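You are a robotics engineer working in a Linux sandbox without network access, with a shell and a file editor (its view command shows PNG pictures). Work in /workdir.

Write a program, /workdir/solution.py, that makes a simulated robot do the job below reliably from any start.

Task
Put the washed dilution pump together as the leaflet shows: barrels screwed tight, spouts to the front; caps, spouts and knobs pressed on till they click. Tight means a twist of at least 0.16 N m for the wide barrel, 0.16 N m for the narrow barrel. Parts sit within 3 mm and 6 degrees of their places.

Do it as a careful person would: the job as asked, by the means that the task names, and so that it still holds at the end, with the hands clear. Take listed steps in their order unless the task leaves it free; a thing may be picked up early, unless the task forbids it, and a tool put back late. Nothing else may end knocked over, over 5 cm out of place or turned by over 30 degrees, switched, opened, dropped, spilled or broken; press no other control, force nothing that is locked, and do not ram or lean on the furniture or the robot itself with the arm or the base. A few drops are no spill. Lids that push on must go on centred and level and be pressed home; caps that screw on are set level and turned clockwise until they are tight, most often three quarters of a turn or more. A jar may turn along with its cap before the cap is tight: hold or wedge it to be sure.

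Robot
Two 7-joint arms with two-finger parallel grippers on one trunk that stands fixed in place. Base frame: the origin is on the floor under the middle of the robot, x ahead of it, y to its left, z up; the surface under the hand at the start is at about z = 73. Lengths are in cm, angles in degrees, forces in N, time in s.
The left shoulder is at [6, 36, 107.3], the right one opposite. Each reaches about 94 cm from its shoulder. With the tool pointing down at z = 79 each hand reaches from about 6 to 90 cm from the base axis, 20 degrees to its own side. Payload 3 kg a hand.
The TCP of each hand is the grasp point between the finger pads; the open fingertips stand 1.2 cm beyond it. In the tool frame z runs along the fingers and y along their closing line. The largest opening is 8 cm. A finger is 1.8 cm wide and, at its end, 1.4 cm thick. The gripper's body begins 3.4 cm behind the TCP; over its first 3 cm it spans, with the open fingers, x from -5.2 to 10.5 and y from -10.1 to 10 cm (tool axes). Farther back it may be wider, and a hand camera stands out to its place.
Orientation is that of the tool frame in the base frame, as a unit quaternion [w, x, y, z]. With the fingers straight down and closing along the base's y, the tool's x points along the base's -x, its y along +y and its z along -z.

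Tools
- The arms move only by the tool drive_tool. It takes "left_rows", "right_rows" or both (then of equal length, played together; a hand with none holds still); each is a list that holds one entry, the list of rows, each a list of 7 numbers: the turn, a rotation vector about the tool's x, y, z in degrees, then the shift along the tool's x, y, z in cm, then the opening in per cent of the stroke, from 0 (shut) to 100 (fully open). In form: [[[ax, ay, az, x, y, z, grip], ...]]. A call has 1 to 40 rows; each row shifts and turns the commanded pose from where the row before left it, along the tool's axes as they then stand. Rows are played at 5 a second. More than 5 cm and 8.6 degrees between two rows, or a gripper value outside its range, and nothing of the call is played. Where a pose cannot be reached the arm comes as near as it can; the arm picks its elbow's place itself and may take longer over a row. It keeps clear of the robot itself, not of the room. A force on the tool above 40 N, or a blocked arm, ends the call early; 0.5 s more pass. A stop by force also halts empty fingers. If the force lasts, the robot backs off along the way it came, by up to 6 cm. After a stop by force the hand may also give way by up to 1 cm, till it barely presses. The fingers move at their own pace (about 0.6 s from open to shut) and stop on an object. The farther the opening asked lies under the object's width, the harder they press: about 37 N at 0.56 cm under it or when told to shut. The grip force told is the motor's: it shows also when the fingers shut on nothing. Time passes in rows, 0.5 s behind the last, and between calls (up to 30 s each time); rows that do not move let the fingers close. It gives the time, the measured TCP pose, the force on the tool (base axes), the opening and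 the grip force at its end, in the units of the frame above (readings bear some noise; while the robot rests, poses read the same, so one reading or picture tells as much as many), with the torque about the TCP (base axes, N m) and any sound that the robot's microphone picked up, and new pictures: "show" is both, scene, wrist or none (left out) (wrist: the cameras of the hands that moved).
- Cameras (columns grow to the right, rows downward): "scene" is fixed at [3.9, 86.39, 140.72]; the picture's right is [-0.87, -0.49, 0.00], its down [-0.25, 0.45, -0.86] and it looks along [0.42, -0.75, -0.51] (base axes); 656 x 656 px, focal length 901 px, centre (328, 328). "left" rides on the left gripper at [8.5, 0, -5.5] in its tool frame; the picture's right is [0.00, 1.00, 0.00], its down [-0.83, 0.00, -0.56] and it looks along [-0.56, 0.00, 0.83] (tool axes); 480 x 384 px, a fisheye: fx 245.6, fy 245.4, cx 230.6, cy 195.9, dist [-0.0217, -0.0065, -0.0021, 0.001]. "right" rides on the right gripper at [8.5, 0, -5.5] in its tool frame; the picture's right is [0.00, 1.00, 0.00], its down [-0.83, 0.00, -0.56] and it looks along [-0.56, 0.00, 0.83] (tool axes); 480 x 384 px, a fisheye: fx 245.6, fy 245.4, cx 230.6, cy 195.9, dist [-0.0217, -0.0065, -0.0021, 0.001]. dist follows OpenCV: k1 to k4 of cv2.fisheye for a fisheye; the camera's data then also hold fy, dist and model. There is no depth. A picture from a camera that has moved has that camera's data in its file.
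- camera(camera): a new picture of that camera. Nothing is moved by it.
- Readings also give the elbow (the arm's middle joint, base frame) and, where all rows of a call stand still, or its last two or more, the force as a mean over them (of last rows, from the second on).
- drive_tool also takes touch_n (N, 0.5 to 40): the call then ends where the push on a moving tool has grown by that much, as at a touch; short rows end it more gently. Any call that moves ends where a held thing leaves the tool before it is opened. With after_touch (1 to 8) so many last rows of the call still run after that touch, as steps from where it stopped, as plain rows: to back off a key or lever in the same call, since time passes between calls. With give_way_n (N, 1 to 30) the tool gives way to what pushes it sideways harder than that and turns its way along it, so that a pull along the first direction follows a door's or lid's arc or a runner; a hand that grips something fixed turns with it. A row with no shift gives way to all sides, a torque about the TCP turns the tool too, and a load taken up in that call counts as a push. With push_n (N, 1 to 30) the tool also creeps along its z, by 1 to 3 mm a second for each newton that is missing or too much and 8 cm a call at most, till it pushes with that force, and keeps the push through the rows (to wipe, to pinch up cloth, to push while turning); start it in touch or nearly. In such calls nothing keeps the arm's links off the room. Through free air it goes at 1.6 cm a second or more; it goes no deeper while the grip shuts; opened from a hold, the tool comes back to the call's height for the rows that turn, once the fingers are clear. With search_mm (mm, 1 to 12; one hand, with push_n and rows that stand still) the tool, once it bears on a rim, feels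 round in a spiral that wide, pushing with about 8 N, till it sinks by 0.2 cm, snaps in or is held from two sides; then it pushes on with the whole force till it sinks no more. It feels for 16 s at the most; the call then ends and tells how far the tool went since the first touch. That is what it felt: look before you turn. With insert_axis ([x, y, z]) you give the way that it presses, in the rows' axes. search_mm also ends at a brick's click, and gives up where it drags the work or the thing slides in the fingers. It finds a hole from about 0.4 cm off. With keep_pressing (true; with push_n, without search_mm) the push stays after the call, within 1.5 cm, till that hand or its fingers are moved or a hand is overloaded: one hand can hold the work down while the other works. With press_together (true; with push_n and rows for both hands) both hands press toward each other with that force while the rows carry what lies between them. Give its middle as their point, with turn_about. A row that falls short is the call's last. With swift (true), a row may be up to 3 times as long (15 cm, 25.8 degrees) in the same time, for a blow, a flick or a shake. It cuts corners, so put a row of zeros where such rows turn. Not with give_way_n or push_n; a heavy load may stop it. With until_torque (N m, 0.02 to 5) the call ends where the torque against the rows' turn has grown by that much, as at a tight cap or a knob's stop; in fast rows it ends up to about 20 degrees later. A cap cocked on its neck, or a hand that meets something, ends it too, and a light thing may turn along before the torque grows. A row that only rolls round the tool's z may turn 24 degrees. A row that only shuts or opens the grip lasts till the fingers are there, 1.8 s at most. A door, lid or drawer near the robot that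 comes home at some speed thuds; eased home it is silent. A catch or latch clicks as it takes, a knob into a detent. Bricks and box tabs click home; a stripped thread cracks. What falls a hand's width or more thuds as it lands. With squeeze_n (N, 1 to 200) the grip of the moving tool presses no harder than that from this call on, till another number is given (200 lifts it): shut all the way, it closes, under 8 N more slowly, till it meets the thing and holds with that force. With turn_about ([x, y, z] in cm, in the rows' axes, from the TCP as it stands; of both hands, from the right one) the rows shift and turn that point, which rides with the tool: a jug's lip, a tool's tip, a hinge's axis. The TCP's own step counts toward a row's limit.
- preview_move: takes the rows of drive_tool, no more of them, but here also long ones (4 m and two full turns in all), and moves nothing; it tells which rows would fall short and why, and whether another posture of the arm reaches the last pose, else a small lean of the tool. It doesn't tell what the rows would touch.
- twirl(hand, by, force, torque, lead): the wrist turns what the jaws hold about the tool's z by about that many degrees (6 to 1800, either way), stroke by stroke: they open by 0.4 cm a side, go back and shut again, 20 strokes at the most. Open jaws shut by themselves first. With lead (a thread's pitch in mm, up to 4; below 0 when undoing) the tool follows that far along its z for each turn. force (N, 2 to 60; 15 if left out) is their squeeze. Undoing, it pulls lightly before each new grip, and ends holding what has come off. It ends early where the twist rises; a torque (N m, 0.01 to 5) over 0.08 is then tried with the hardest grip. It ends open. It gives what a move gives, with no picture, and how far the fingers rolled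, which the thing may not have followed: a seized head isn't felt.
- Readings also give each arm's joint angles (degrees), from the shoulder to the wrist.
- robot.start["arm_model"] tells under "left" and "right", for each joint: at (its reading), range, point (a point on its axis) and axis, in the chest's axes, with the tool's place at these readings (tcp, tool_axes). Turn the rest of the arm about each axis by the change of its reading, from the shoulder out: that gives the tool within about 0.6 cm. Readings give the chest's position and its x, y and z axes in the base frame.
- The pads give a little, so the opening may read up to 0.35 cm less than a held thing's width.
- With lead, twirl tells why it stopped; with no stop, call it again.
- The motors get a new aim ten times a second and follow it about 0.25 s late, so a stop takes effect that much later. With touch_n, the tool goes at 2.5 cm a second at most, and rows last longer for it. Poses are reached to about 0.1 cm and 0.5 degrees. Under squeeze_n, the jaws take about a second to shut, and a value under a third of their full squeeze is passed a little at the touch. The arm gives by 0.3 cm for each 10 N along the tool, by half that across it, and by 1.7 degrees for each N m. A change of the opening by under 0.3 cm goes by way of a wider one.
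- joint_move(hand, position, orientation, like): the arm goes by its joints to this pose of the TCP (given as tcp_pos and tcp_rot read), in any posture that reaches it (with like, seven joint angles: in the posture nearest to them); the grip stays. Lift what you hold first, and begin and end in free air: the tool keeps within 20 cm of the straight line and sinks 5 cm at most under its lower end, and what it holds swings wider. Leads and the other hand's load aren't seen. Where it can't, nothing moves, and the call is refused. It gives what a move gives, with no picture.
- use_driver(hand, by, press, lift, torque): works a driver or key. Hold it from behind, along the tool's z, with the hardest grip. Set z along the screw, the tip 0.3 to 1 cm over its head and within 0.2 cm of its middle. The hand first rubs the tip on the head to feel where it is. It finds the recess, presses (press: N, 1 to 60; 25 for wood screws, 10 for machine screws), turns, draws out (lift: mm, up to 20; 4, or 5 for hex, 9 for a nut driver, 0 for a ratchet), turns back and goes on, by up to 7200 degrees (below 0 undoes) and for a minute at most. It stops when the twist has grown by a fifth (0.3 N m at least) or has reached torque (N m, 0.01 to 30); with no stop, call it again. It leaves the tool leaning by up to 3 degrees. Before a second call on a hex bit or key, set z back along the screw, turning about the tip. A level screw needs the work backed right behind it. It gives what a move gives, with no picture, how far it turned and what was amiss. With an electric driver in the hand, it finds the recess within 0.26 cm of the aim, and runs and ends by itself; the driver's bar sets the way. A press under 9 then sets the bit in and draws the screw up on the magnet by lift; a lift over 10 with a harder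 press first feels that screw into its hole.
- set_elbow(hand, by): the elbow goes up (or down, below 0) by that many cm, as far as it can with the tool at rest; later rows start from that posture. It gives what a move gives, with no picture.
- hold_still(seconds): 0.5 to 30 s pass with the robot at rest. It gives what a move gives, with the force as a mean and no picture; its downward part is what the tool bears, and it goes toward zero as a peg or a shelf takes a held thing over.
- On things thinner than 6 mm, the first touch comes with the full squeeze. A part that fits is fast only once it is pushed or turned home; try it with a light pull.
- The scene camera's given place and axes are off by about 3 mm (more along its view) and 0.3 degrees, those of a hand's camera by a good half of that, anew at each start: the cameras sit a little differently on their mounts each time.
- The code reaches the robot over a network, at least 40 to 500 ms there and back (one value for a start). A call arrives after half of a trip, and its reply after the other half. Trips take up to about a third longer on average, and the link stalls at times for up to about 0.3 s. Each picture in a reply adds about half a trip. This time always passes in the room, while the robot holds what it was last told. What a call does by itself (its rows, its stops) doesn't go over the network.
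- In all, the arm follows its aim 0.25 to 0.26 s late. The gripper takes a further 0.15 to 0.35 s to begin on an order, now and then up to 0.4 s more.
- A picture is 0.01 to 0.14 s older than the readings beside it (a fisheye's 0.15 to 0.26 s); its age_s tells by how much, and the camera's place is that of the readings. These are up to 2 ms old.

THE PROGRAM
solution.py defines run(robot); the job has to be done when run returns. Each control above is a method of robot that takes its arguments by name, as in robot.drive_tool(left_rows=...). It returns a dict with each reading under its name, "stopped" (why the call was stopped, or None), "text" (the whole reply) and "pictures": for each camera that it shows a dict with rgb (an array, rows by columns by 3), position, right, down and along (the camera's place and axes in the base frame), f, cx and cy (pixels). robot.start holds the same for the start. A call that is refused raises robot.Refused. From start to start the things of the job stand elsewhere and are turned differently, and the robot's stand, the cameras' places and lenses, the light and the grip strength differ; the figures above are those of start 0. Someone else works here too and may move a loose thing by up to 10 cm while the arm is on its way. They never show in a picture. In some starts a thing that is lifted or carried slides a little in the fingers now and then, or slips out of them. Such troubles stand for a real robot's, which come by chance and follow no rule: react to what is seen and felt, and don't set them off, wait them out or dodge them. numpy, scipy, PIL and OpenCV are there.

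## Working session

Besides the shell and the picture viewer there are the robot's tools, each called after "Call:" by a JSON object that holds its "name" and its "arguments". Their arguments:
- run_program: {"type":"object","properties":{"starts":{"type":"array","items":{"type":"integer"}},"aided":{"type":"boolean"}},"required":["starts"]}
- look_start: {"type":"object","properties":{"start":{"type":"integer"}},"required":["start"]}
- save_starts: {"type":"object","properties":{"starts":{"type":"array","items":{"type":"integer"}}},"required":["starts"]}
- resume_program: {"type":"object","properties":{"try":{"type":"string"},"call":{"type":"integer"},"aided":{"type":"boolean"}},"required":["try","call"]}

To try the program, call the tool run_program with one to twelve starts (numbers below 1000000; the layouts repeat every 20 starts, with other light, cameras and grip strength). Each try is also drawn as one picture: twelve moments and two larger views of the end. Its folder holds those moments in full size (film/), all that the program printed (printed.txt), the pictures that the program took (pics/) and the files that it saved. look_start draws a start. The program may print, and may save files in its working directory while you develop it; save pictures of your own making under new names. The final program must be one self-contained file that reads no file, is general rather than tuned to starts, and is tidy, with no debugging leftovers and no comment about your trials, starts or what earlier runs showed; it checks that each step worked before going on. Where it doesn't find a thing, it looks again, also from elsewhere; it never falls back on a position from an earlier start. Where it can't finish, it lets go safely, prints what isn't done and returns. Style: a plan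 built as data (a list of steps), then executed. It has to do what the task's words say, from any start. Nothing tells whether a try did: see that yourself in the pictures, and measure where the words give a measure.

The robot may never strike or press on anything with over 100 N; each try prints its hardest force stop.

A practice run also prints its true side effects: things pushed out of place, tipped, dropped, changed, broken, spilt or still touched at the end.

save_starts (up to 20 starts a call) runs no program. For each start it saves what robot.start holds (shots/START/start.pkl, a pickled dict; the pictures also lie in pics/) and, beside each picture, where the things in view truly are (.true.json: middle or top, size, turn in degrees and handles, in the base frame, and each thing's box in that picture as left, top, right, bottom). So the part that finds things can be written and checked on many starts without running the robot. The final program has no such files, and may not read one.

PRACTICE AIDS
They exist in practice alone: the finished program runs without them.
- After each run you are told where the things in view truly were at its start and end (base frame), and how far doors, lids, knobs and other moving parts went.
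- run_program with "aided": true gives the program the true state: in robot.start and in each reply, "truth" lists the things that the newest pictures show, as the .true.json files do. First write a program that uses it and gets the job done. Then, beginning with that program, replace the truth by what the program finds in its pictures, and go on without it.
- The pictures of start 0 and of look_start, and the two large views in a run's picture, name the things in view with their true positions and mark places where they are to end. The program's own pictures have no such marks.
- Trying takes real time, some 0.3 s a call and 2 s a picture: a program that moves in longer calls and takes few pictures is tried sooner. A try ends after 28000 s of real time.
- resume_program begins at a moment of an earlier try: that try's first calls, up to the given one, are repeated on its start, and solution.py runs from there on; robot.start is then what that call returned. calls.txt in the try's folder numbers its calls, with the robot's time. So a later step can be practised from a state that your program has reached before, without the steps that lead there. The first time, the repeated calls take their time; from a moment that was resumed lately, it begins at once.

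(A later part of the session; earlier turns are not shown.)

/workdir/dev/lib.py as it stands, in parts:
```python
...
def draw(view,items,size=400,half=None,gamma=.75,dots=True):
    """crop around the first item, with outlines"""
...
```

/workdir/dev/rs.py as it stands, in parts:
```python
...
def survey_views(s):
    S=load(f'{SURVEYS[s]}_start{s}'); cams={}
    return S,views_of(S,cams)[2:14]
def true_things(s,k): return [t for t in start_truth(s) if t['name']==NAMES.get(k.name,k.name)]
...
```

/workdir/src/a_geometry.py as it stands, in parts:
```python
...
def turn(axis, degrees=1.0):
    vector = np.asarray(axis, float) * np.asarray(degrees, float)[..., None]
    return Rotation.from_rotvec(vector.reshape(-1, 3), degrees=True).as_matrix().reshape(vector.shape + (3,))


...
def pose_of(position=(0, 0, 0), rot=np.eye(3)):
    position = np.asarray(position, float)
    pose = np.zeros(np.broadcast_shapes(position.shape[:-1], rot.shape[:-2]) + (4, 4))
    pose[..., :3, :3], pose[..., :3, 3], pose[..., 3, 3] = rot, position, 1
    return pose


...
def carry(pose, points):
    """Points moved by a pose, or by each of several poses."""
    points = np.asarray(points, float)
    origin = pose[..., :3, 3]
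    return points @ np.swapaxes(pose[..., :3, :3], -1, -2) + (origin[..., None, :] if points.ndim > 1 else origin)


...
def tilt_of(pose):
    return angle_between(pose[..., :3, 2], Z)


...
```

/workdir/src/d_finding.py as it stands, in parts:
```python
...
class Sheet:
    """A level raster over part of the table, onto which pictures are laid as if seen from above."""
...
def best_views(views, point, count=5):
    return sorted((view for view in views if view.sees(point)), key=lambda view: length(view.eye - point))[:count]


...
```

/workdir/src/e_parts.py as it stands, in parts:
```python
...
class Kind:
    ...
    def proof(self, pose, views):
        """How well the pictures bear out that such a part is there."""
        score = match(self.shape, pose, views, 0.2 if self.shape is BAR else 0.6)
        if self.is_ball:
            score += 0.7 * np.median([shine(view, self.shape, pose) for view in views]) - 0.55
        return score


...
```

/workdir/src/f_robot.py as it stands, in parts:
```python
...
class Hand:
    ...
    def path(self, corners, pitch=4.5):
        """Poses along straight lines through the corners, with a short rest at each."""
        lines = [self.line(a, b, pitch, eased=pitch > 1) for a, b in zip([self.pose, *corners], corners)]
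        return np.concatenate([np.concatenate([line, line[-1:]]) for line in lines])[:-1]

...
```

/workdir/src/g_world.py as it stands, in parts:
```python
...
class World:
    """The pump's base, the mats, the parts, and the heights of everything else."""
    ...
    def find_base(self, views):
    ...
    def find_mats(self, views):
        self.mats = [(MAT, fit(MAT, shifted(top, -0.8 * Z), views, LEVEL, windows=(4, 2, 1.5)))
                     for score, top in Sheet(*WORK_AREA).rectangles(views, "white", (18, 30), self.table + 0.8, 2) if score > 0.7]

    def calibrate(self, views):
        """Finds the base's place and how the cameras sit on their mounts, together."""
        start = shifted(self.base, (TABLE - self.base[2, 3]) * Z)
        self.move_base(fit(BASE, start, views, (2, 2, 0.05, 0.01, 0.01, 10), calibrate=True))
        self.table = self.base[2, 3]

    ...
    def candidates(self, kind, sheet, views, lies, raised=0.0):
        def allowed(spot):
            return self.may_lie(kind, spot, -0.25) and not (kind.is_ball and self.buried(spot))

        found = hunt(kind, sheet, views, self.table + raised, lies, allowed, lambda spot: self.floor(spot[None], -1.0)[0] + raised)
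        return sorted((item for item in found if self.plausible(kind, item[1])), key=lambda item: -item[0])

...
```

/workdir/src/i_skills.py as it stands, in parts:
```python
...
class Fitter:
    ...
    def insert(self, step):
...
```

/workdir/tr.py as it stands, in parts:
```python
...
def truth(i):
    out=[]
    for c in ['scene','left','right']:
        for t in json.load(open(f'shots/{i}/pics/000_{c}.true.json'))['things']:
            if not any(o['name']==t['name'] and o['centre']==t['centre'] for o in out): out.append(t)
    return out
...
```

```bash
cd /workdir; cat src/d_finding.py
```

```text
# ----------------------------------------------------------------------------- finding things

class Sheet:
    """A level raster over part of the table, onto which pictures are laid as if seen from above."""

    def __init__(self, low, high, pitch=0.25):
        self.low, self.pitch = np.asarray(low, float)[:2], pitch
        self.cells = np.ceil(np.asarray(high, float)[:2] - self.low).astype(int)

    def place(self, index):
        return self.low + (np.asarray(index) + 0.5) * self.pitch

    @property
    def places(self):
        return self.place(grid(*[np.arange(round(n / self.pitch)) for n in self.cells]))

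    def lay(self, view, image, z, slant=1.7):
        """The image as it falls on the level z, and how much each cell of it is worth."""
        points = grid(*[a + 0.5 + np.arange(n) for a, n in zip(self.low, self.cells)], [z])
        pixels = view.project(points)
        worth = view.sees(points, pixels) * ramp(length(points - view.eye) / (view.eye[2] - z), slant, 1.2)
        fine = [cv2.resize(a.reshape(*self.cells, -1).astype(np.float32), None, fx=1 / self.pitch, fy=1 / self.pitch)
                for a in (pixels, worth)]
        return cv2.remap(image, fine[0], None, cv2.INTER_LINEAR, borderMode=cv2.BORDER_REPLICATE), fine[1]

    def blend(self, views, image_of, z, response=lambda laid: laid):
        total, weight = 0.0, 0.0
        for view in views:
            laid, worth = self.lay(view, image_of(view), z)
            total, weight = total + response(laid) * worth, weight + worth
        return total, weight

    def peaks(self, score, apart, count):
        size = 2 * round(apart / self.pitch) + 1
        index = np.argwhere((score == cv2.dilate(score, np.ones((size, size), np.uint8))) & (score > 0))
        index = index[np.argsort(-score[tuple(index.T)])[:count]]
        return [(float(score[tuple(i)]), self.place(i)) for i in index]

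    def rectangles(self, views, paint, size, z, count):
        """The likeliest poses of a rectangle of paint that lies on the level z."""
        total, weight = self.blend(views, lambda view: view.paint(paint), z, lambda laid: np.array(gradients(blur(laid, 1.3))))
        slope = total[::-1] / (weight + 0.3)
        slope /= np.sqrt(np.sum(slope ** 2, 0) + 0.03 ** 2)
        half = np.array([*size, 0]) / 2
        sides = [(side * half * out + t * along, -side * out) for out, along in ((X, Y), (Y, X)) for side in (1, -1)
                 for t in steps_between(-half @ along, half @ along, length(half) / 12)]
        found = []
        for rot in turn(Z, np.arange(0, 180, 3)):
            score = self.correlate(slope, *np.moveaxis(np.array(sides) @ rot.T, 1, 0))
            found += [(s, pose_of((*at, z), rot)) for s, at in self.peaks(score, 5, count)]
        return distinct(found, 5)[:count]

    def correlate(self, layers, offsets, weights):
        """For each cell, the weighted mean of the layers at these offsets from it."""
        pad = int(length(offsets).max() / self.pitch) + 2
        padded, score = np.pad(layers, ((0, 0), (pad, pad), (pad, pad))), np.zeros(layers.shape[1:], np.float32)
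        for (i, j), parts in zip(pad + np.rint(offsets[:, :2] / self.pitch).astype(int), weights):
            for part, window in zip(parts, padded[:, i:i + score.shape[0], j:j + score.shape[1]]):
                cv2.scaleAdd(window, part, score, score)
        return score / len(offsets)

    def blobs(self, views, paint, radius, z, count):
        """The likeliest places of a round patch of paint, or of a glint, on the level z."""
        def patch(laid):
            sigma = radius / self.pitch
            return np.tanh(2.5 * (blur(laid, 0.55 * sigma) - blur(laid, 1.4 * sigma)))

        def glint(laid):
            soft = blur(laid, 1.0)
            xx, yy, xy = (cv2.Sobel(soft, -1, *order) / 4 for order in ((2, 0), (0, 2), (1, 1)))
            round_top = -(xx + yy) / 2 - np.hypot((xx - yy) / 2, xy)
            return cv2.dilate(np.tanh(25 * round_top.clip(0)), np.ones((3, 3), np.uint8))

        total, weight = self.blend(views, lambda view: view.paint("white" if paint == "glint" else paint), z,
                                   glint if paint == "glint" else patch)
        return self.peaks(blur(total / (weight + 0.7), 0.8), max(radius, 0.75), count)


def distinct(found, apart):
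    """Scored poses, best first, without those that lie close to a better one."""
    kept = []
    for score, pose in sorted(found, key=lambda item: -item[0]):
        if all(length(pose[:3, 3] - other[:3, 3]) > apart for _, other in kept):
            kept.append((score, pose))
    return kept


def best_views(views, point, count=5):
    return sorted((view for view in views if view.sees(point)), key=lambda view: length(view.eye - point))[:count]


def scan(shape, poses, shifts, views):
    """Slides each pose over the shifts and gives its best place, with how well the edges agree there."""
    found = []
    for pose in poses:
        middle, total, count = carry(pose, shape.middle), np.zeros(len(shifts)), 0.0
        for view in views:
            points, pixels, normals, slope, paints = view.trace(shape, pose, coarse=2.0)
            seen = view.sees(points, pixels)
            if seen.sum() > 4:
                offsets = (view.project(middle + shifts) - view.project(middle)).astype(np.float32)
                sigma = 1.0 if length(slope).mean() < 11 else 1.8
                weight = np.where(paints[seen] == "", 0.6, 1.0) / len(points)
                total += view.agreement(pixels[seen].astype(np.float32) + offsets[:, None], normals[seen], paints[seen], sigma) @ weight
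                count += weight.sum()
        found.append((total.max() / max(count, 0.3), shifted(pose, shifts[total.argmax()])))
    return sorted(found, key=lambda item: -item[0])


def shine(view, shape, pose):
    """From 0 to 1: does a ball there show a glint, a spot that is brighter than all round it?"""
    middle = carry(pose, shape.middle)
    radius = view.camera.focal[0] * shape.height / 2 / length(middle - view.eye)
    disc = grid(*[np.linspace(-0.7, 0.7, 15)] * 2)
    disc = view.project(middle) + radius * disc[length(disc) < 0.71]
    ring = bearing(np.arange(0, 360, 22.5))[:, :2] * max(0.42 * radius, 2.2)
    light = view.paint("white")
    return ramp((sample(light, disc) - np.percentile(sample(light, disc[:, None] + ring), 85, axis=1)).max(), 0.05, 0.3)


def likeness(shape, pose, views):
    """How closely the silhouette of a small thing of one paint runs along that paint's border, and covers it."""
    middle, both, either, snug = carry(pose, shape.middle), 0, 0, [0.0]
    disc = grid(*[np.linspace(-1, 1, 41)] * 2, [0])
    disc = disc[length(disc) < 1] * (shape.reach + 0.3)
    for view in views:
        points, pixels, normals, _, paints = view.trace(shape, pose)
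        border = view.sees(points, pixels) & (paints != "")
        if border.sum() > 4:
            offset, weight = view.nearest_edges(pixels[border], normals[border], paints[border], 3)
            snug += list(weight * np.exp(-0.5 * (offset / 0.8) ** 2))
            points = middle + disc @ swing(Z, unit(view.eye - middle)).T
            covered = np.isfinite(shape.meet(carry(inverse(pose), view.eye), unit(points - view.eye) @ pose[:3, :3]))
            painted = sample(view.paint(shape.paint), view.project(points)) > 0.6
            both, either = both + np.sum(covered & painted), either + np.sum(covered | painted)
    return np.mean(snug) + 2 * both / max(either, 1)


def bright_sheet(poses, views):
    """For each pose of the leaflet, from -1 to 1: is it brighter just inside its outline than just outside?"""
    rim = np.array([(0, y, 0) for y in range(-20, 21, 4)] + [(0, y, z) for y in (-21, 21) for z in range(1, 29, 4)], float)
    inward = np.where(rim[:, 2:] == 0, Z, -np.sign(rim[:, 1:2]) * Y)
    total = count = 1e-6
    for view in views:
        points = [carry(poses @ LEAFLET.pieces[0].at, rim + side * inward) for side in (1.2, -1.2)]
        pixels = [view.project(p) for p in points]
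        inner, outer = (sample(blur(view.paint("white"), 1.5), p) for p in pixels)
        seen = view.sees(points[0], pixels[0]) & view.sees(points[1], pixels[1])
        total, count = total + np.sum(seen * np.tanh(2 * (inner - outer)), 1), count + seen.sum(1)
    return total / np.maximum(count, 60)


def proven(kind, found, views, count):
    """The best of some scored guesses, fitted and scored anew."""
    poses = []
    for _, pose in sorted(found, key=lambda item: -item[0])[:count]:
        near = best_views(views, carry(pose, kind.shape.middle))
        if near:
            pose = fit(kind.shape, pose, near, (0.3, 0.3, 0.3, 5, 5, 10), windows=(3, 2, 1.5))
            poses.append((kind.proof(pose, near), pose))
    return poses


def hunt(kind, sheet, views, floor, lies, allowed, floor_at, clues=40):
    """Scored poses of a kind of part that rests, in one of the given ways, on about this floor within the sheet."""
    paint, radius, _ = kind.mark
    lifts = np.array([0, 0.4, 0.8, 1.3])
    across = np.linspace(-1, 1, 2 * int(4 * radius + 2) + 1) * (radius + 0.5)
    found = []
    for lie in lies:
        attitudes = kind.attitudes(lie)
        level = carry(kind.resting(attitudes[0], (floor + 0.4) * Z), kind.mark[2] * Z)[2]
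        spots = [[spot for spot in (np.array([*place, z]) for _, place in sheet.blobs(views, paint, radius, z, 150)) if allowed(spot)]
                 for z in ((level, level + 1.4) if kind.shape is BAR else (level,))]
        if kind.shape is BAR:
            pairs = [(j, a, b) for holes in spots for j, b in enumerate(holes) for a in holes[:j] if abs(length(a - b) - 9) < 0.5]
            guesses = [[pose_of((a + b) / 2 - 1.2 * Z, turn(Z, heading(a - b)))] for _, a, b in sorted(pairs, key=lambda pair: pair[0])]
        else:
            guesses = [[kind.resting(rot, np.array([*spot[:2], floor_at(spot)])) for rot in attitudes]
                       for spot in spots[0][:max(4, clues // len(attitudes))]]
        for poses in guesses[:4 * clues]:
            near = best_views(views, carry(poses[0], kind.shape.middle), 4)
            found += scan(kind.shape, poses, grid(across, across, lifts), near)[:1]
    return proven(kind, found, views, 14 if kind.is_ball else 6)


class Sighting:
    """Tries many poses of one shape at once against those edges of some views that known things don't account for."""
    ROUNDS = (2.5, 400, 16), (2.5, 200, 16), (1.7, 120, 24), (1.7, 60, 24), (1.0, 30, 40), (1.0, 15, 40)   # blur, poses, tries

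    def __init__(self, kind, views, known, screens):
        self.kind, self.views, self.fields = kind, views, {}
        for view in views:
            explained = silhouette(view, screens)
            for shape, pose in known:
                points, pixels, *_ = view.trace(shape, pose, 0.25)
                for pixel in np.rint(pixels[view.sees(points, pixels)]).astype(int).tolist():
                    cv2.circle(explained, pixel, 2, 1.0, -1)
            edges = np.float32(view.thin_edges(kind.shape.paint or "white") * (1 - 0.7 * explained)[..., None])
            for sigma in {sigma for sigma, _, _ in self.ROUNDS}:
                pairs = 2.5 * sigma * blur(edges, sigma).reshape(*edges.shape[:2], 2, 2)
                self.fields[view, sigma] = (pairs / np.maximum(length(pairs), 1)[..., None]).reshape(edges.shape)

    def score(self, poses, sigma=1.0):
        """From -1 to 1: how well the edges bear out each pose. Edges of each direction count about alike."""
        shape = self.kind.shape
        directions, sizes, points, across, painted = shape.sketches
        total = count = np.zeros(len(poses))
        for view in self.views:
            local = inverse(view.pose) @ poses
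            nearest = directions.query(unit(inverse(local)[:, :3, 3] - shape.middle))[1]
            rots, origins = np.float32(np.swapaxes(local[:, :3, :3], 1, 2)), np.float32(local[:, None, :3, 3])
            spots, out = points[nearest] @ rots + origins, across[nearest] @ rots
            far, pixels = length(spots), view.camera.project(spots)
            nx, ny = (out[..., k] - out[..., 2] * spots[..., k] / (far + spots[..., 2]) for k in (0, 1))
            cosine, sine = nx * nx - ny * ny, 2 * nx * ny
            a, b, c, d = np.moveaxis(sample(self.fields[view, sigma], pixels), -1, 0)
            agree = np.where(painted[nearest] & (shape is not SPOUT), c * nx + d * ny, a * cosine + b * sine)
            weight = 1 / np.maximum(1 + 1.5 * sum(part * part.mean(1, keepdims=True) for part in (cosine, sine)), 0.45)
            weight *= (far < view.depth_at(pixels)) / weight.sum(1, keepdims=True)
            total = total + sizes[nearest] * np.sum(agree * weight, 1)
            count = count + np.maximum(sizes[nearest] * np.maximum(weight.sum(1), 0.7), 0.7)
        return total / count

    def climb(self, poses, cost):
        """Lets many rough poses climb onto the edges, dropping the poorer ones on the way. Gives the best first."""
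        def worth(poses):
            return np.concatenate([self.score(some, sigma) - cost(some) for some in np.array_split(poses, len(poses) // 2000 + 1)])

        if not len(poses):
            return poses
        shape, random = self.kind.shape, np.random.default_rng(0)
        tags = shape.middle + shape.reach * np.array([0 * Z, Z] + [X] * (self.kind.spins != ROUND))
        for sigma, count, tries in self.ROUNDS:
            poses = poses[np.argsort(-worth(poses))[:8 * count]]
            unlike = np.unique(np.rint(carry(poses, tags).reshape(len(poses), -1) / 0.6), axis=0, return_index=True)[1]
            poses = poses[np.sort(unlike)[:count]]
            size = 0.12 * sigma * random.random((len(poses), tries, 1)) * (np.arange(tries) > 0)[:, None]
            pivots = shape.skin[random.integers(len(shape.skin), size=size.shape[:2])]
            rots = turn(size * random.normal(size=pivots.shape) * 60 / max(shape.half.max(), 1))
            trials = poses[:, None] @ pose_of(pivots + size * random.normal(size=pivots.shape), rots) @ pose_of(-pivots)
            scores = worth(trials.reshape(-1, 4, 4)).reshape(len(poses), tries)
            poses = trials[np.arange(len(poses)), scores.argmax(1)]
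        return poses[np.argsort(-scores.max(1))]


def open_ground(view, mats):
    """The pixels that show plain stretches of table or mat, and those of blue cloth: nothing stands before them."""
    light = view.rgb.mean(2)
    beyond_hand = cv2.resize(view.depth, light.shape[::-1], interpolation=cv2.INTER_NEAREST) > 100
    detail = length(view.rgb - blur(view.rgb, 2.0)) / (blur(light, 3.0) + 15)
    labels, _ = ndimage.label(ndimage.binary_opening((blur(detail, 1.0) < 0.07) & beyond_hand, np.ones((3, 3))))
    size, light_of, mat_of, blue_of = (np.bincount(labels.ravel(), image.ravel()) for image in (
        np.ones_like(light), light, silhouette(view, mats), view.paint("blue")))
    dark = light_of < 2.0 * np.percentile(light[beyond_hand], 15) * size
    cloth = blue_of > np.maximum(0.8 * size, 900)
    ground = (size > 250) & (dark | (mat_of > 0.9 * size)) & ~cloth
    return [ndimage.binary_dilation(which[labels] & (labels > 0), iterations=2) for which in (ground, cloth)]


def silhouette(view, solids):
    """The pixels that known things cover."""
    mask = np.zeros(view.pixels.shape[:2], np.uint8)
    for shape, pose in solids:
        for piece in shape.pieces:
            points = carry(pose @ piece.at, piece.skin(1.0))
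            if view.sees(points).any():
                cv2.fillConvexPoly(mask, cv2.convexHull(np.rint(view.project(points)).astype(np.int32)), 1)
    return cv2.dilate(mask, np.ones((7, 7), np.uint8)).astype(np.float32)


def carve(sheet, views, solids, mats, table):
    """How high unknown things stand over each cell: up to there, the views find no open ground behind it."""
    votes = {}
    for view in views:
        known = silhouette(view, solids)
        ground, cloth = open_ground(view, mats)
        votes[view] = [np.float32((1 - known) * (1 - 4 * free) - 0.3 * known) for free in (ground, ground | cloth)]
    heights = evidence = best = np.float32(0)
    for z in np.concatenate([np.arange(0.5, 6, 0.5), np.arange(6, 30)]):
        for view in views:
            laid, worth = sheet.lay(view, votes[view][int(z > 2)], table + z, slant=4)
            evidence = evidence + laid * worth
        evidence = evidence - 0.7
        heights, best = np.where(evidence > best, z, heights), np.maximum(evidence, best)
    return table + heights
```

```bash
cd /workdir; grep -E "^(14[4-8]|16[3-7]) " runs/028_start250/spy.txt | cut -c1-230; cat tr.py; cat ts.py; python3 - <<'P'
import sys; sys.path.insert(0,'/workdir')
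from tr import truth
for t in truth(10): print(t['name'], t['centre'], t.get('size'), t.get('tilt'))
P
```

```text
144 t585.7 [925] joint_move {'position': [50.73730156367616, -35.82979561716074, 86.62288015647374], 'orientation': [-0.03021804655598766, 0.8967090111024486, -0.44133731573683727, 0.014872552175464526], 'like': [-0.84717951750398
145 t587.0 [927] drive_tool {'right_rows': 2, 'show': 'wrist'} r [50.71, -35.81, 86.61] F[-0.1, 0.2, 0.2] T[-0.01, 0.0, 0.0] o2.25 g0.0 
146 t589.4 [928] drive_tool {'right_rows': 17, 'touch_n': 4} r [50.66, -35.84, 84.43] F[1.6, -0.9, 0.9] T[0.01, -0.02, 0.02] o2.25 g0.6 stopped in row 7 (right hand): the force on the tool changed by as much as was asked; the comm
147 t590.3 [930] drive_tool {'right_rows': 1} r [50.67, -35.84, 84.43] F[-0.5, 0.1, 0.7] T[0.0, 0.0, 0.04] o2.25 g0.2 
148 t592.2 [931] drive_tool {'right_rows': 6} r [50.75, -35.92, 87.34] F[0.5, 0.4, -0.1] T[0.02, 0.03, 0.02] o2.25 g0.1 
163 t641.1 [981] drive_tool {'right_rows': 15, 'touch_n': 4.0} r [50.85, -36.03, 86.46] F[0.3, -0.3, 0.5] T[0.02, 0.03, 0.03] o2.25 g0.1 
164 t642.3 [983] drive_tool {'right_rows': 2, 'show': 'wrist'} r [50.86, -36.03, 86.47] F[-0.1, -0.2, 0.8] T[-0.02, 0.02, -0.02] o2.25 g0.1 
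165 t644.7 [985] drive_tool {'right_rows': 16, 'touch_n': 4} r [50.9, -35.89, 83.88] F[0.3, -0.2, 0.4] T[0.0, 0.01, -0.03] o2.25 g0.0 stopped in row 7 (right hand): the force on the tool changed by as much as was asked; the comman
166 t645.6 [985] drive_tool {'right_rows': 1} r [50.9, -35.89, 83.87] F[-0.5, -0.4, 0.6] T[0.0, -0.01, 0.01] o2.25 g0.1 
167 t647.5 [987] drive_tool {'right_rows': 6} r [50.73, -36.0, 86.83] F[-1.1, -0.1, 0.2] T[-0.01, -0.03, 0.01] o2.25 g0.1 
import json,glob,pickle
def truth(i):
    out=[]
    for c in ['scene','left','right']:
        for t in json.load(open(f'shots/{i}/pics/000_{c}.true.json'))['things']:
            if not any(o['name']==t['name'] and o['centre']==t['centre'] for o in out): out.append(t)
    return out
if __name__=='__main__':
    import collections
    d=collections.defaultdict(list)
    for i in range(20):
        for t in truth(i): d[t['name']].append((i,t))
    for n,l in d.items():
        print(n, l[0][1].get('size'))
        print('  '+' | '.join(f"{i}:{t['centre'][0]:.0f},{t['centre'][1]:.0f},{t.get('foot_top_z',[0])[0]:.1f} y{t.get('yaw',0):.0f}"+(f" T{t['tilt']}" if t.get('tilt') else '') for i,t in l))
    for i in range(20):
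        s=pickle.load(open(f'shots/{i}/start.pkl','rb'))
        print(i,s['left_tcp_pos'],s['right_tcp_pos'],s['chest position'],s['pictures']['scene']['position'],s['pictures']['scene']['f'],s['pictures']['left']['f'],s['pictures']['left']['cx'],s['pictures']['left']['rgb'].shape)
from dev.rs import *
cv2.setNumThreads(1)
tt={}
c0=World.candidates
def cand(self,k,*a,**kw):
    t=time.time(); r=c0(self,k,*a,**kw); tt[k.name]=tt.get(k.name,0)+time.time()-t; return r
World.candidates=cand
for s in map(int,sys.argv[1:]):
    S,vs=survey_views(s); W=World(PLAN); t=time.time(); tt.clear()
    W.survey(vs); save_world(W,f'v/w{s}.pkl'); bad=[]
    for p in W.parts:
        if p.pose is None: bad.append(p.kind.name+' LOST'); continue
        T=min(true_things(s,p.kind),key=lambda t:length(t['centre']-p.middle)); e=p.middle-T['centre']
        if length(e)>(.6 if p.kind.shape is not SPOUT else .9) or (abs(tilt_of(p.pose)-T['tilt'])>12 and not p.kind.is_ball): bad.append(f"{p.kind.name} {np.round(e,1)} tilt {tilt_of(p.pose):.0f}/{T['tilt']}")
    print(s,f'{time.time()-t:.0f}s',{k:round(v) for k,v in tt.items() if v>5},len(W.mats),len(W.clutter),W.leaflet is not None and np.round(W.leaflet[:3,3]),bad,flush=True)
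    topmap(W,(20,-60),(108,62),4,f'v/m{s}.png')
large valve ball [37.2, 23.1, 73.9] [1.8, 1.8, 1.8] 0
blue valve cage [71.9, 16.4, 74.3] [3.1, 3.1, 2.7] 0
wide plunger [44.1, 17.6, 78.1] [4.0, 4.0, 9.4] 23
small valve ball [60.9, -30.8, 73.6] [1.2, 1.2, 1.2] 0
orange valve cage [74.0, 9.6, 74.3] [2.1, 2.1, 2.7] 0
narrow plunger [68.0, -18.8, 78.5] [2.3, 2.3, 9.4] 0
handle bar [72.5, -24.8, 75.2] [15.0, 2.4, 0.8] 0
wide barrel [57.3, 14.0, 78.0] [5.4, 5.4, 8.5] 0
blue barrel cap [45.5, 35.8, 74.3] [5.4, 5.4, 1.3] 15
spout [60.0, 26.3, 77.2] [1.5, 5.3, 6.6] 4
red knob [51.3, 40.2, 74.0] [2.1, 2.1, 1.9] 83
narrow barrel [76.5, -18.8, 78.0] [3.6, 3.6, 8.5] 0
orange barrel cap [81.0, -1.1, 74.4] [3.6, 3.6, 1.3] 0
spout [77.5, -10.2, 77.2] [1.5, 5.3, 6.6] 4
red knob [71.1, -13.1, 74.7] [2.1, 2.1, 1.9] 0
white spray button [51.3, -35.5, 83.9] None None
```

```bash
cd /workdir; ls v/w*.pkl; ls shots | head -30; ls shots/10 shots/10/pics; cat dev/sv.py | head -30; grep -n -E "base|would not" runs/028_start257/log.txt | cut -c1-200
```

```text
v/w0.pkl
v/w1.pkl
v/w10.pkl
v/w11.pkl
v/w12.pkl
v/w13.pkl
v/w14.pkl
v/w15.pkl
v/w16.pkl
v/w17.pkl
v/w18.pkl
v/w19.pkl
v/w2.pkl
v/w3.pkl
v/w4.pkl
v/w5.pkl
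v/w6.pkl
v/w7.pkl
v/w8.pkl
v/w9.pkl
v/world0.pkl
v/world18.pkl
v/world2.pkl
v/world5.pkl
v/world8.pkl
0
1
10
11
12
13
14
15
16
17
18
19
2
3
4
5
6
7
8
9
shots/10:
pics
start.pkl

shots/10/pics:
000_left.json
000_left.png
000_left.true.json
000_right.json
000_right.png
000_right.true.json
000_scene.json
000_scene.png
000_scene.true.json
import sys; sys.path.insert(0,'/workdir/dev')
from lib import *
NAMES={'large ball':'large valve ball','small ball':'small valve ball','blue cage':'blue valve cage','orange cage':'orange valve cage','blue cap':'blue barrel cap','orange cap':'orange barrel cap','knob':'red knob'}
kinds=[v for v in list(globals().values()) if isinstance(v,Kind)]
def setup(s,run='010'):
    cams={}; vs=views_of(load(f'{run}_start{s}'),cams)[2:14]
    f=f'/workdir/v/cal{s}.pkl'
    if os.path.exists(f):
        B,m=pickle.load(open(f,'rb'))
        for k in m: cams[k].correct(m[k])
        return vs,B
    sh=Sheet((18,-55),(102,58))
    R=sh.rectangles(vs,'white',(13,21.8),74.4,1); c=[]
    for k in (0,180):
        P=shifted(R[0][1],-1.4*Z)@pose_of(rot=turn(Z,k)); bv=best_views(vs,P[:3,3],8); P=fit(BASE,P,bv,LEVEL); c.append((match(BASE,P,bv),P))
    B=max(c,key=lambda a:a[0])[1]; B=fit(BASE,B,vs,(2,2,.3,.01,.01,10),calibrate=True)
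    pickle.dump((B,{k:c.mount for k,c in cams.items()}),open(f,'wb'))
    return vs,B
def true_poses(s,k):
    out=[]
    for t in start_truth(s):
        if t['name']==NAMES.get(k.name,k.name):
            R=turn(Z,t['yaw']+(90 if k.shape is SPOUT and 0 else 0))
            if k.shape is SPOUT: R=turn(Z,t['yaw']-90)
            R=R@turn(Y,t['tilt'] if t['tilt']>170 else 0)
            out.append(pose_of(np.array(t['centre'])-R@k.shape.middle,R))
    return out
2:[7 t22]   survey 39s base [62.95 -7.08 73.  ] 0.1 7445 large ball 57,7; small ball 70,-26; blue cage 43,28; orange cage 90,10; wide barrel 70,14; narrow barrel 87,-20; wide plunger 58,14; narrow plu
125:[344 t1095]   base 0.23->0.23 False [0. 0. 0.] [(98, 'right')]
126:[350 t1109]   base 0.27->0.27 True [0. 0. 0.] [(99, 'right'), (100, 'right'), (101, 'right')]
128:[352 t1113]   base 0.20->0.20 False [0. 0. 0.] [(102, 'right')]
129:[358 t1126]   base 0.27->0.27 True [0. 0. 0.] [(103, 'right'), (104, 'right'), (105, 'right')]
131:[360 t1130]   base 0.22->0.22 False [0. 0. 0.] [(106, 'right')]
132:[366 t1144]   base 0.26->0.26 True [0. 0. 0.] [(107, 'right'), (108, 'right'), (109, 'right')]
133:[366 t1144]   the handle bar would not go in
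151:[429 t1288]   base 0.19->0.19 False [0. 0. 0.] [(124, 'left')]
153:[437 t1308]   base 0.19->0.19 False [0. 0. 0.] [(128, 'left')]
155:[445 t1327]   base 0.19->0.19 False [0. 0. 0.] [(132, 'left')]
156:[451 t1343]   the knob would not go in
```

```bash
cd /workdir; cat > /tmp/a.py <<'P'
from dev.rs import *
S,vs=survey_views(10)
W=World(PLAN); W.find_base(vs); W.calibrate(vs); W.find_mats(vs)
k=WIDE_PLUNGER
P=pose_of((51,-35.6,73.05))
near=best_views(vs,carry(P,k.shape.middle),4)
P=fit(k.shape,P,near,(0.3,0.3,0.3,5,5,10))
print(k.proof(P,near))
ims=[draw(v,[(k.shape,P)],size=400,half=70) for v in near[:3]]
T=true_things(10,k)[0]; print(T)
c=np.array(T['centre'])
near=best_views(vs,c,4)
best=None
for yaw in range(0,360,20):
    R=turn(Z,yaw)@turn(Y,23); Q=pose_of(c-R@k.shape.middle,R); Q=fit(k.shape,Q,near,(0.3,0.3,0.3,5,5,10)); s=k.proof(Q,near)
    if best is None or s>best[0]: best=s,Q
print(best[0],tilt_of(best[1]))
ims+=[draw(v,[(k.shape,best[1])],size=400,half=70) for v in near[:3]]
cv2.imwrite('v/a.png',np.vstack([np.hstack(ims[:3]),np.hstack(ims[3:6])]))
for s,p in W.candidates(k,Sheet(*WORK_AREA),vs,[0*Z,*k.lies]): print(round(s,2),carry(p,k.shape.middle),round(tilt_of(p)))
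for s,p in W.candidates(k,Sheet(*WORK_AREA),vs,[0*Z]): print('up',round(s,2),carry(p,k.shape.middle),round(tilt_of(p)))
P
OMP_NUM_THREADS=1 PYTHONPATH=. python3 /tmp/a.py
```

```text
Traceback (most recent call last):
  File "/tmp/a.py", line 1, in <module>
    from dev.rs import *
  File "/workdir/dev/rs.py", line 3, in <module>
    from sv import *
  File "/workdir/dev/sv.py", line 2, in <module>
    from lib import *
  File "/workdir/dev/lib.py", line 2, in <module>
    for _f in sorted(glob.glob('/workdir/src/[a-y]_*.py')): exec(compile(open(_f).read(),_f,'exec'))
                                                            ~~~~^^^^^^^^^^^^^^^^^^^^^^^^^^^^^^^^^^^^
  File "/workdir/src/a_geometry.py", line 6, in <module>
    import cv2
ModuleNotFoundError: No module named 'cv2'
```

View /workdir/v/a.png

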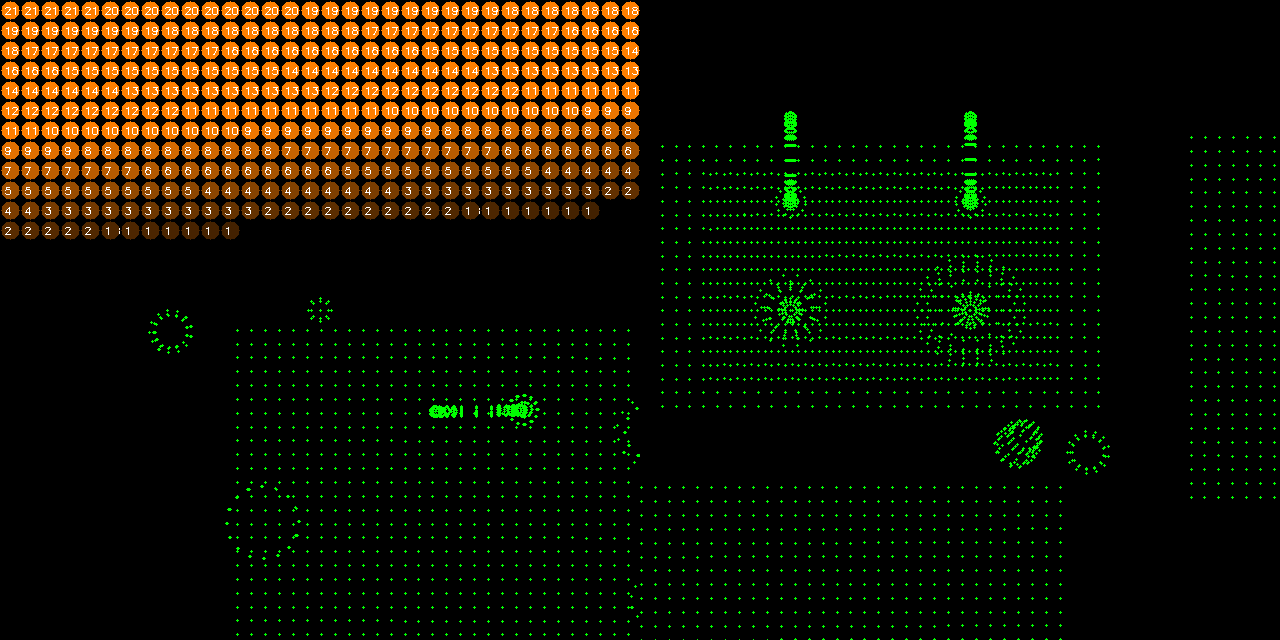

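```bash
cd /workdir; echo $PYTHONPATH; cat > dev/py <<'E'
#!/bin/bash
cd /workdir; OMP_NUM_THREADS=1 OPENBLAS_NUM_THREADS=1 PYTHONPATH=$PYTHONPATH:/workdir python3 "$@"
E
chmod +x dev/py; dev/py /tmp/a.py
```

```text
0.5131030891269149
{'name': 'wide plunger', 'centre': [44.1, 17.6, 78.1], 'size': [4.0, 4.0, 9.4], 'yaw': 18.0, 'tilt': 23, 'foot_top_z': [72.8, 83.3], 'box': [300, 407, 348, 480]}
0.6776108569687921 21.447916988559513
0.67 [44.16 17.61 78.43] 19
0.53 [45.1  17.57 78.57] 2
0.5 [ 51.1  -35.4   77.62] 1
0.46 [62.9  47.15 77.67] 1
0.44 [ 49.93 -35.38  77.85] 18
0.35 [ 87.18 -18.78  78.38] 18
up 0.53 [45.1  17.57 78.57] 2
up 0.5 [ 51.1  -35.4   77.62] 1
up 0.46 [62.9  47.15 77.67] 1
up 0.4 [81.1  -0.89 79.34] 1
up 0.34 [ 58.41 -38.36  78.13] 1
up 0.34 [ 64.11 -37.41  77.96] 2
```

View /workdir/v/a.png

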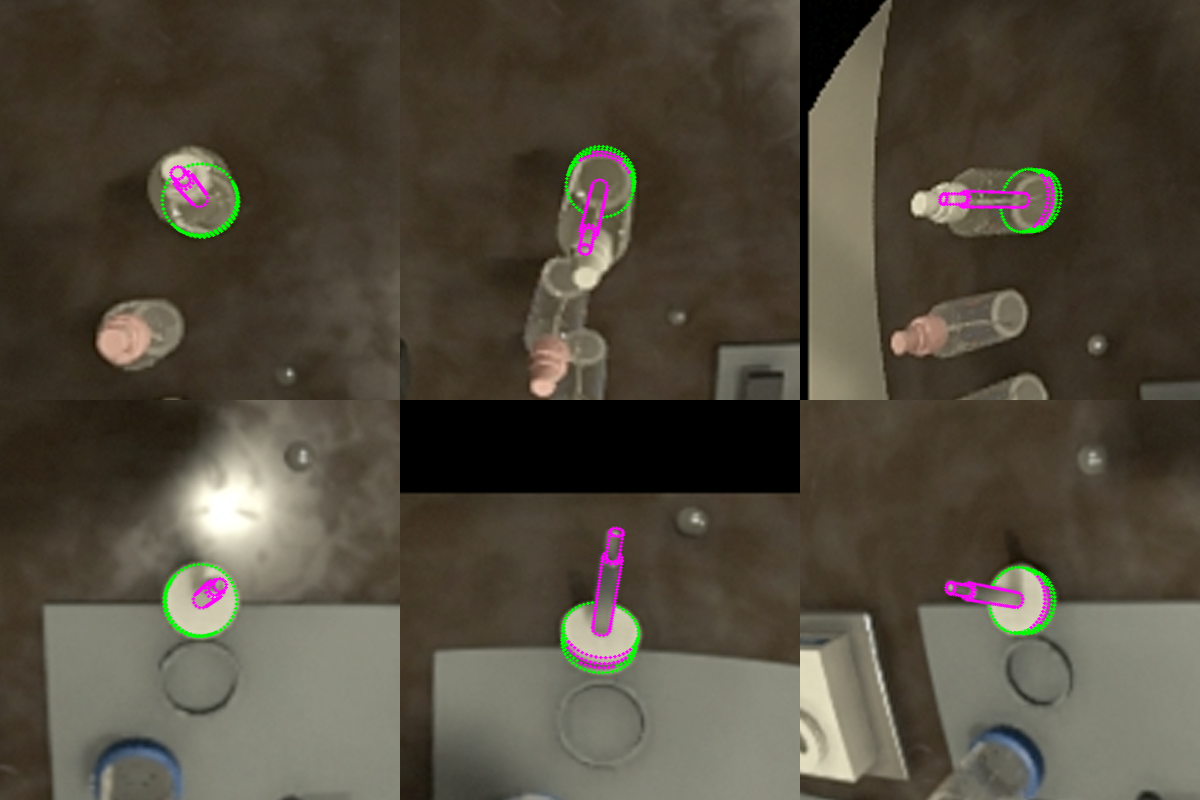

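```bash
cd /workdir; cat src/c_vision.py; grep -n -A12 "def plunger_shape" src/b_shapes.py
```

```text
# ----------------------------------------------------------------------------- pictures

class Camera:
    """A hand camera's fisheye lens, and the correction of its mount that calibration finds."""

    def __init__(self, picture):
        self.focal = np.array([picture["f"], picture["fy"]], float)
        self.centre = np.array([picture["cx"], picture["cy"]], float)
        self.dist = picture["dist"]
        self.size = np.array(picture["rgb"].shape[1::-1])
        self.mount, self.correction = np.zeros(6), np.eye(4)

    def correct(self, mount):
        self.mount, self.correction = np.array(mount), pose_of(mount[:3], turn(mount[3:]))

    def bend(self, angle):
        k, square = self.dist, angle * angle
        return angle * (1 + square * (k[0] + square * (k[1] + square * (k[2] + square * k[3]))))

    def project(self, local):
        radius = np.hypot(local[..., 0], local[..., 1]) + 1e-9
        scale = self.bend(np.arctan2(radius, local[..., 2])) / radius
        return local[..., :2] * scale[..., None] * self.focal + self.centre

    def unproject(self, pixels):
        flat = (pixels - self.centre) / self.focal
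        angles = np.linspace(0, 1.5, 300)
        angle = np.interp(np.linalg.norm(flat, axis=-1), self.bend(angles), angles)[..., None]
        return np.concatenate([unit(flat) * np.sin(angle), np.cos(angle)], -1)


def sample(image, pixels):
    """Values of an image at pixel positions; nothing outside it."""
    flat = np.asarray(pixels, np.float32).reshape(-1, 2)
    padded = np.zeros((-(-max(len(flat), 1) // 1000) * 1000, 2), np.float32)
    padded[:len(flat)] = flat
    values = cv2.remap(image, padded.reshape(-1, 1000, 2), None, cv2.INTER_LINEAR)
    return values.reshape(len(padded), -1)[:len(flat)].reshape(pixels.shape[:-1] + image.shape[2:])


def blur(image, sigma):
    return cv2.GaussianBlur(image, (0, 0), sigma)


def gradients(image):
    return cv2.Scharr(image, -1, 1, 0) / 32, cv2.Scharr(image, -1, 0, 1) / 32


class View:
    """One picture, with the maps that are drawn from it."""
    LENS_ANGLE = 1.02

    def __init__(self, camera, picture, tool, opening):
        self.camera, self.tool, self.opening = camera, tool, opening
        self.pixels = np.asarray(picture["rgb"], np.uint8)
        axes = np.array([picture["right"], picture["down"], picture["along"]], float).T
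        self.told = pose_of(picture["position"], Rotation.from_matrix(axes).as_matrix())

    @property
    def pose(self):
        return self.told @ self.camera.correction

    @property
    def eye(self):
        return self.pose[:3, 3]

    def project(self, points):
        pose = self.pose
        return self.camera.project((points - pose[:3, 3]) @ pose[:3, :3])

    @property
    @functools.lru_cache(maxsize=14)
    def rgb(self):
        return blur(self.pixels.astype(np.float32), 0.6)

    def depth(self):
        """How far each square of four pixels sees before the robot's own hand is in the way."""
        width, height = self.camera.size
        local = self.camera.unproject(grid(np.arange(0.5, height, 2), np.arange(0.5, width, 2))[:, ::-1])
        to_tool = inverse(self.tool) @ self.pose
        far = gripper_shape(round(self.opening, 1)).meet(to_tool[:3, 3], local @ to_tool[:3, :3].T)
        far = np.where(local[:, 2] > np.cos(self.LENS_ANGLE), np.minimum(far, 1e3), 0).astype(np.float32)
        return ndimage.minimum_filter(far.reshape(-1, (width + 1) // 2), 3, mode="constant")

    def depth_at(self, pixels):
        column, row = np.moveaxis(np.clip(np.rint(pixels), 0, self.camera.size - 1).astype(int) // 2, -1, 0)
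        return self.depth[row, column]

    def sees(self, points, pixels=None):
        return length(points - self.eye) < self.depth_at(self.project(points) if pixels is None else pixels)

    def paint(self, name):
        """How strongly each pixel shows this paint."""
        r, g, b = np.moveaxis(self.rgb, -1, 0)
        total = r + g + b + 20
        if name == "blue":
            return ramp((b - r) / total, 0.0, 0.2)
        if name == "orange":
            return ramp((r - b) / total, 0.14, 0.34) * ramp((g - b) / total, 0.04, 0.11)
        if name == "red":
            return ramp((r - g) / total, 0.1, 0.3) * ramp((g - b) / total, 0.15, 0.08)
        return np.log(total) * (1.0 if name == "white" else -1.0)

    def contrast(self):
        """Doubled-angle direction and power of the change of colour at each pixel."""
        gx, gy = np.array(gradients(self.rgb)) / (blur(self.rgb.mean(2), 2) + 15)[..., None]
        xx, yy, xy = (gx * gx).mean(2), (gy * gy).mean(2), (gx * gy).mean(2)
        return np.dstack([xx - yy, 2 * xy, xx + yy])

    @functools.lru_cache(maxsize=14)
    def edges(self):
        """Doubled-angle direction and strength, from 0 to 1, of the edge at each pixel."""
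        contrast = self.contrast()
        return contrast / (contrast[..., 2:] + 0.035 ** 2)

    def thin_edges(self, paint):
        """Edges one pixel wide: their doubled-angle direction, and their direction up the paint's slope."""
        contrast = self.contrast()
        power, step = contrast[..., 2], bearing(heading(contrast) / 2)[..., :2]
        here = np.dstack(np.indices(power.shape)[::-1])
        crest = (power >= sample(power, here + step)) & (power > sample(power, here - step))
        edges = contrast * (crest / (power + 0.025 ** 2) / np.abs(step).max(2))[..., None]
        slope = np.dstack(gradients(blur(self.paint(paint), 1.0)))
        return np.dstack([edges[..., :2], slope * (edges[..., 2] / np.hypot(length(slope), 0.015))[..., None]])

    @functools.lru_cache(maxsize=40)
    def edge_field(self, name, sigma):
        """Edge directions: signed ones up a paint's slope or, with no paint, doubled angles of any edge."""
        if not name:
            return blur(self.edges()[..., :2], sigma)
        gx, gy = gradients(blur(self.paint(name), 1.0))
        return blur(np.dstack([gx, gy]) * (self.edges()[..., 2] / np.sqrt(gx * gx + gy * gy + 0.025 ** 2))[..., None], sigma)

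    def trace(self, shape, pose, coarse=1.0):
        """The shape's outline in this picture: points, pixels, unit normals, pixels per cm across, paints."""
        points, across, paints = shape.outline(carry(inverse(pose), self.eye), coarse)
        points, across = carry(pose, points), across @ pose[:3, :3].T
        along = unit(np.cross(points - self.eye, across))
        pixels, beside, ahead = self.project(np.stack([points, points + 0.01 * across, points + 0.01 * along]))
        normals = unit(ahead - pixels)[:, ::-1] * (1, -1)
        scale = np.sum((beside - pixels) * normals, 1) / 0.01
        return points, pixels, normals * np.sign(scale)[:, None], across * np.abs(scale)[:, None], paints

    def agreement(self, pixels, normals, paints, sigma):
        """For each outline pixel, from -1 to 1: is there such an edge in the picture?"""
        result = np.zeros(pixels.shape[:-1], np.float32)
        for name in set(paints):
            mine = paints == name
            nx, ny = normals[mine].T
            wanted = (nx, ny) if name else (nx * nx - ny * ny, 2 * nx * ny)
            found = sample(self.edge_field(name, sigma), pixels[..., mine, :])
            result[..., mine] = found[..., 0] * wanted[0] + found[..., 1] * wanted[1]
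        return result

    def nearest_edges(self, pixels, normals, paints, window):
        """Offset along each normal to the best edge within about the window, and that edge's weight."""
        offsets = np.arange(-np.ceil(window) - 2, np.ceil(window) + 2.1, 0.5)
        line = pixels[:, None] + normals[:, None] * offsets[:, None]
        colour = sample(self.rgb, line)
        level = colour.mean((1, 2))[:, None] + 30
        strength = np.linalg.norm(np.gradient(colour, axis=1), axis=2) * 2 / level
        for name in set(paints) - {""}:
            mine = paints == name
            slope = np.gradient(sample(self.paint(name), line[mine]), axis=1) * 2
            strength[mine] *= ramp(ndimage.maximum_filter1d(slope, 3, axis=1), 0.0, 0.08)
        left, middle, right = strength[:, :-2], strength[:, 1:-1], strength[:, 2:]
        liking = np.sqrt(middle) * np.exp(-0.5 * (offsets[1:-1] / window) ** 2)
        best = np.where((middle >= left) & (middle > right), liking, 0).argmax(1)
        left, middle, right = (a[np.arange(len(best)), best] for a in (left, middle, right))
        fine = np.clip(0.5 * (right - left) / np.maximum(2 * middle - left - right, 1e-6), -0.5, 0.5)
        return offsets[1:-1][best] + 0.5 * fine, middle ** 2 / (middle ** 2 + 0.08 ** 2)


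# ----------------------------------------------------------------------------- fitting shapes to pictures

FREE = (2.0, 2.0, 2.0, 20.0, 20.0, 20.0)
LEVEL = (2.0, 2.0, 2.0, 0.01, 0.01, 20.0)
MOUNT_DOUBT = np.array([0.17, 0.17, 0.17, 0.17, 0.17, 0.17])


def fit(shape, pose, views, doubt=FREE, axes=np.eye(3), windows=(5, 4, 3, 2, 1.5, 1.5), calibrate=False, pivot=None):
    """Moves a pose onto the pictures' edges. doubt: its spread in cm and degrees along and about the axes."""
    cameras = list({id(v.camera): v.camera for v in views}.values()) if calibrate else []
    stiffness = 1 / np.concatenate([doubt] + [MOUNT_DOUBT] * len(cameras)) ** 2
    moved = np.concatenate([np.zeros(6)] + [c.mount for c in cameras])
    for window in windows:
        middle = carry(pose, shape.middle) if pivot is None else pivot
        normal, pull = np.diag(stiffness), -stiffness * moved
        for view in views:
            traced = view.trace(shape, pose)
            points, pixels, normals, slope, paints = (a[view.sees(traced[0], traced[1])] for a in traced)
            if len(points) < 5:
                continue
            offset, weight = view.nearest_edges(pixels, normals, paints, window)
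            weight *= 0.5 / (1 + (offset / (0.45 * window)) ** 2) ** 2
            rows = np.zeros((len(points), len(moved)))
            rows[:, :6] = np.hstack([slope @ axes, np.radians(np.cross(points - middle, slope) @ axes)])
            if calibrate:
                k, own = 6 + 6 * cameras.index(view.camera), view.pose[:3, :3]
                rows[:, k:k + 6] = -np.hstack([slope @ own, np.radians(np.cross(points - view.eye, slope) @ own)])
            normal, pull = normal + rows.T @ (rows * weight[:, None]), pull + rows.T @ (weight * offset)
        step = np.linalg.solve(normal, pull)
        moved += step
        pose = shifted(turned(pose, turn(axes @ step[3:6], 1), middle), axes @ step[:3])
        for k, camera in enumerate(cameras):
            camera.correct(moved[6 + 6 * k:12 + 6 * k])
    return pose


def match(shape, pose, views, plain=0.6):
    """How well the pictures bear a pose out: near 0 for nothing, 0.5 and more for a clear thing."""
    total = count = 0.0
    for view in views:
        points, pixels, normals, _, paints = view.trace(shape, pose)
        seen = view.sees(points, pixels)
        if seen.any():
            weight = np.where(paints[seen] == "", plain, 1.0) / len(points)
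            total += view.agreement(pixels[seen], normals[seen], paints[seen], 0.7) @ weight
            count += weight.sum()
    return total / max(count, plain / 2)

246:def plunger_shape(radius):
247-    return Shape([rod(radius, 0, 0.9, rims=False), rod(radius, 0, 0.5, "white"), rod(radius, 0.9, 1.5, "white"),
248-                  Round([(0.45, 1.5), (0.45, 7.5), (0.29, 7.5), (0.29, 9.35)])], pitch=0.25)
249-
250-
251-KNOB = Shape([Round([(0.8, 0), (0.8, 0.5), (1.05, 0.85), (1.05, 1.62), (0.87, 1.88)], "red")],
252-             holes=[(0, 0, 0, 0.32, -1)], pitch=0.15)
253-SPOUT_BENDS = [(0, 0, 3.0), (0, 0, 5.3), (0.3, 0, 6.0), (1, 0, 6.3), (3.25, 0, 6.3), (3.95, 0, 6.0), (4.25, 0, 5.3), (4.25, 0, 4.1)]
254-SPOUT = Shape([Round([(0.37, 0), (0.37, 1.15), (0.73, 1.15), (0.73, 3.0)], "dark")]
255-              + [tube(0.25, a, b) for a, b in zip(SPOUT_BENDS, SPOUT_BENDS[1:])])
256-BAR = Shape([Box((-7.5, -1.2, 0), (7.5, 1.2, 0.8))], pitch=0.4,
257-            holes=[(x, 0, z, 0.38, facing) for x in (-4.5, 4.5) for z, facing in ((0, -1), (0.8, 1))])
258-LEAFLET = Shape([Box((0, -21, 0), (0.2, 21, 29.7), "white", pose_of(0.5 * Z, turn(Y, 30)))], pitch=1.0)
```

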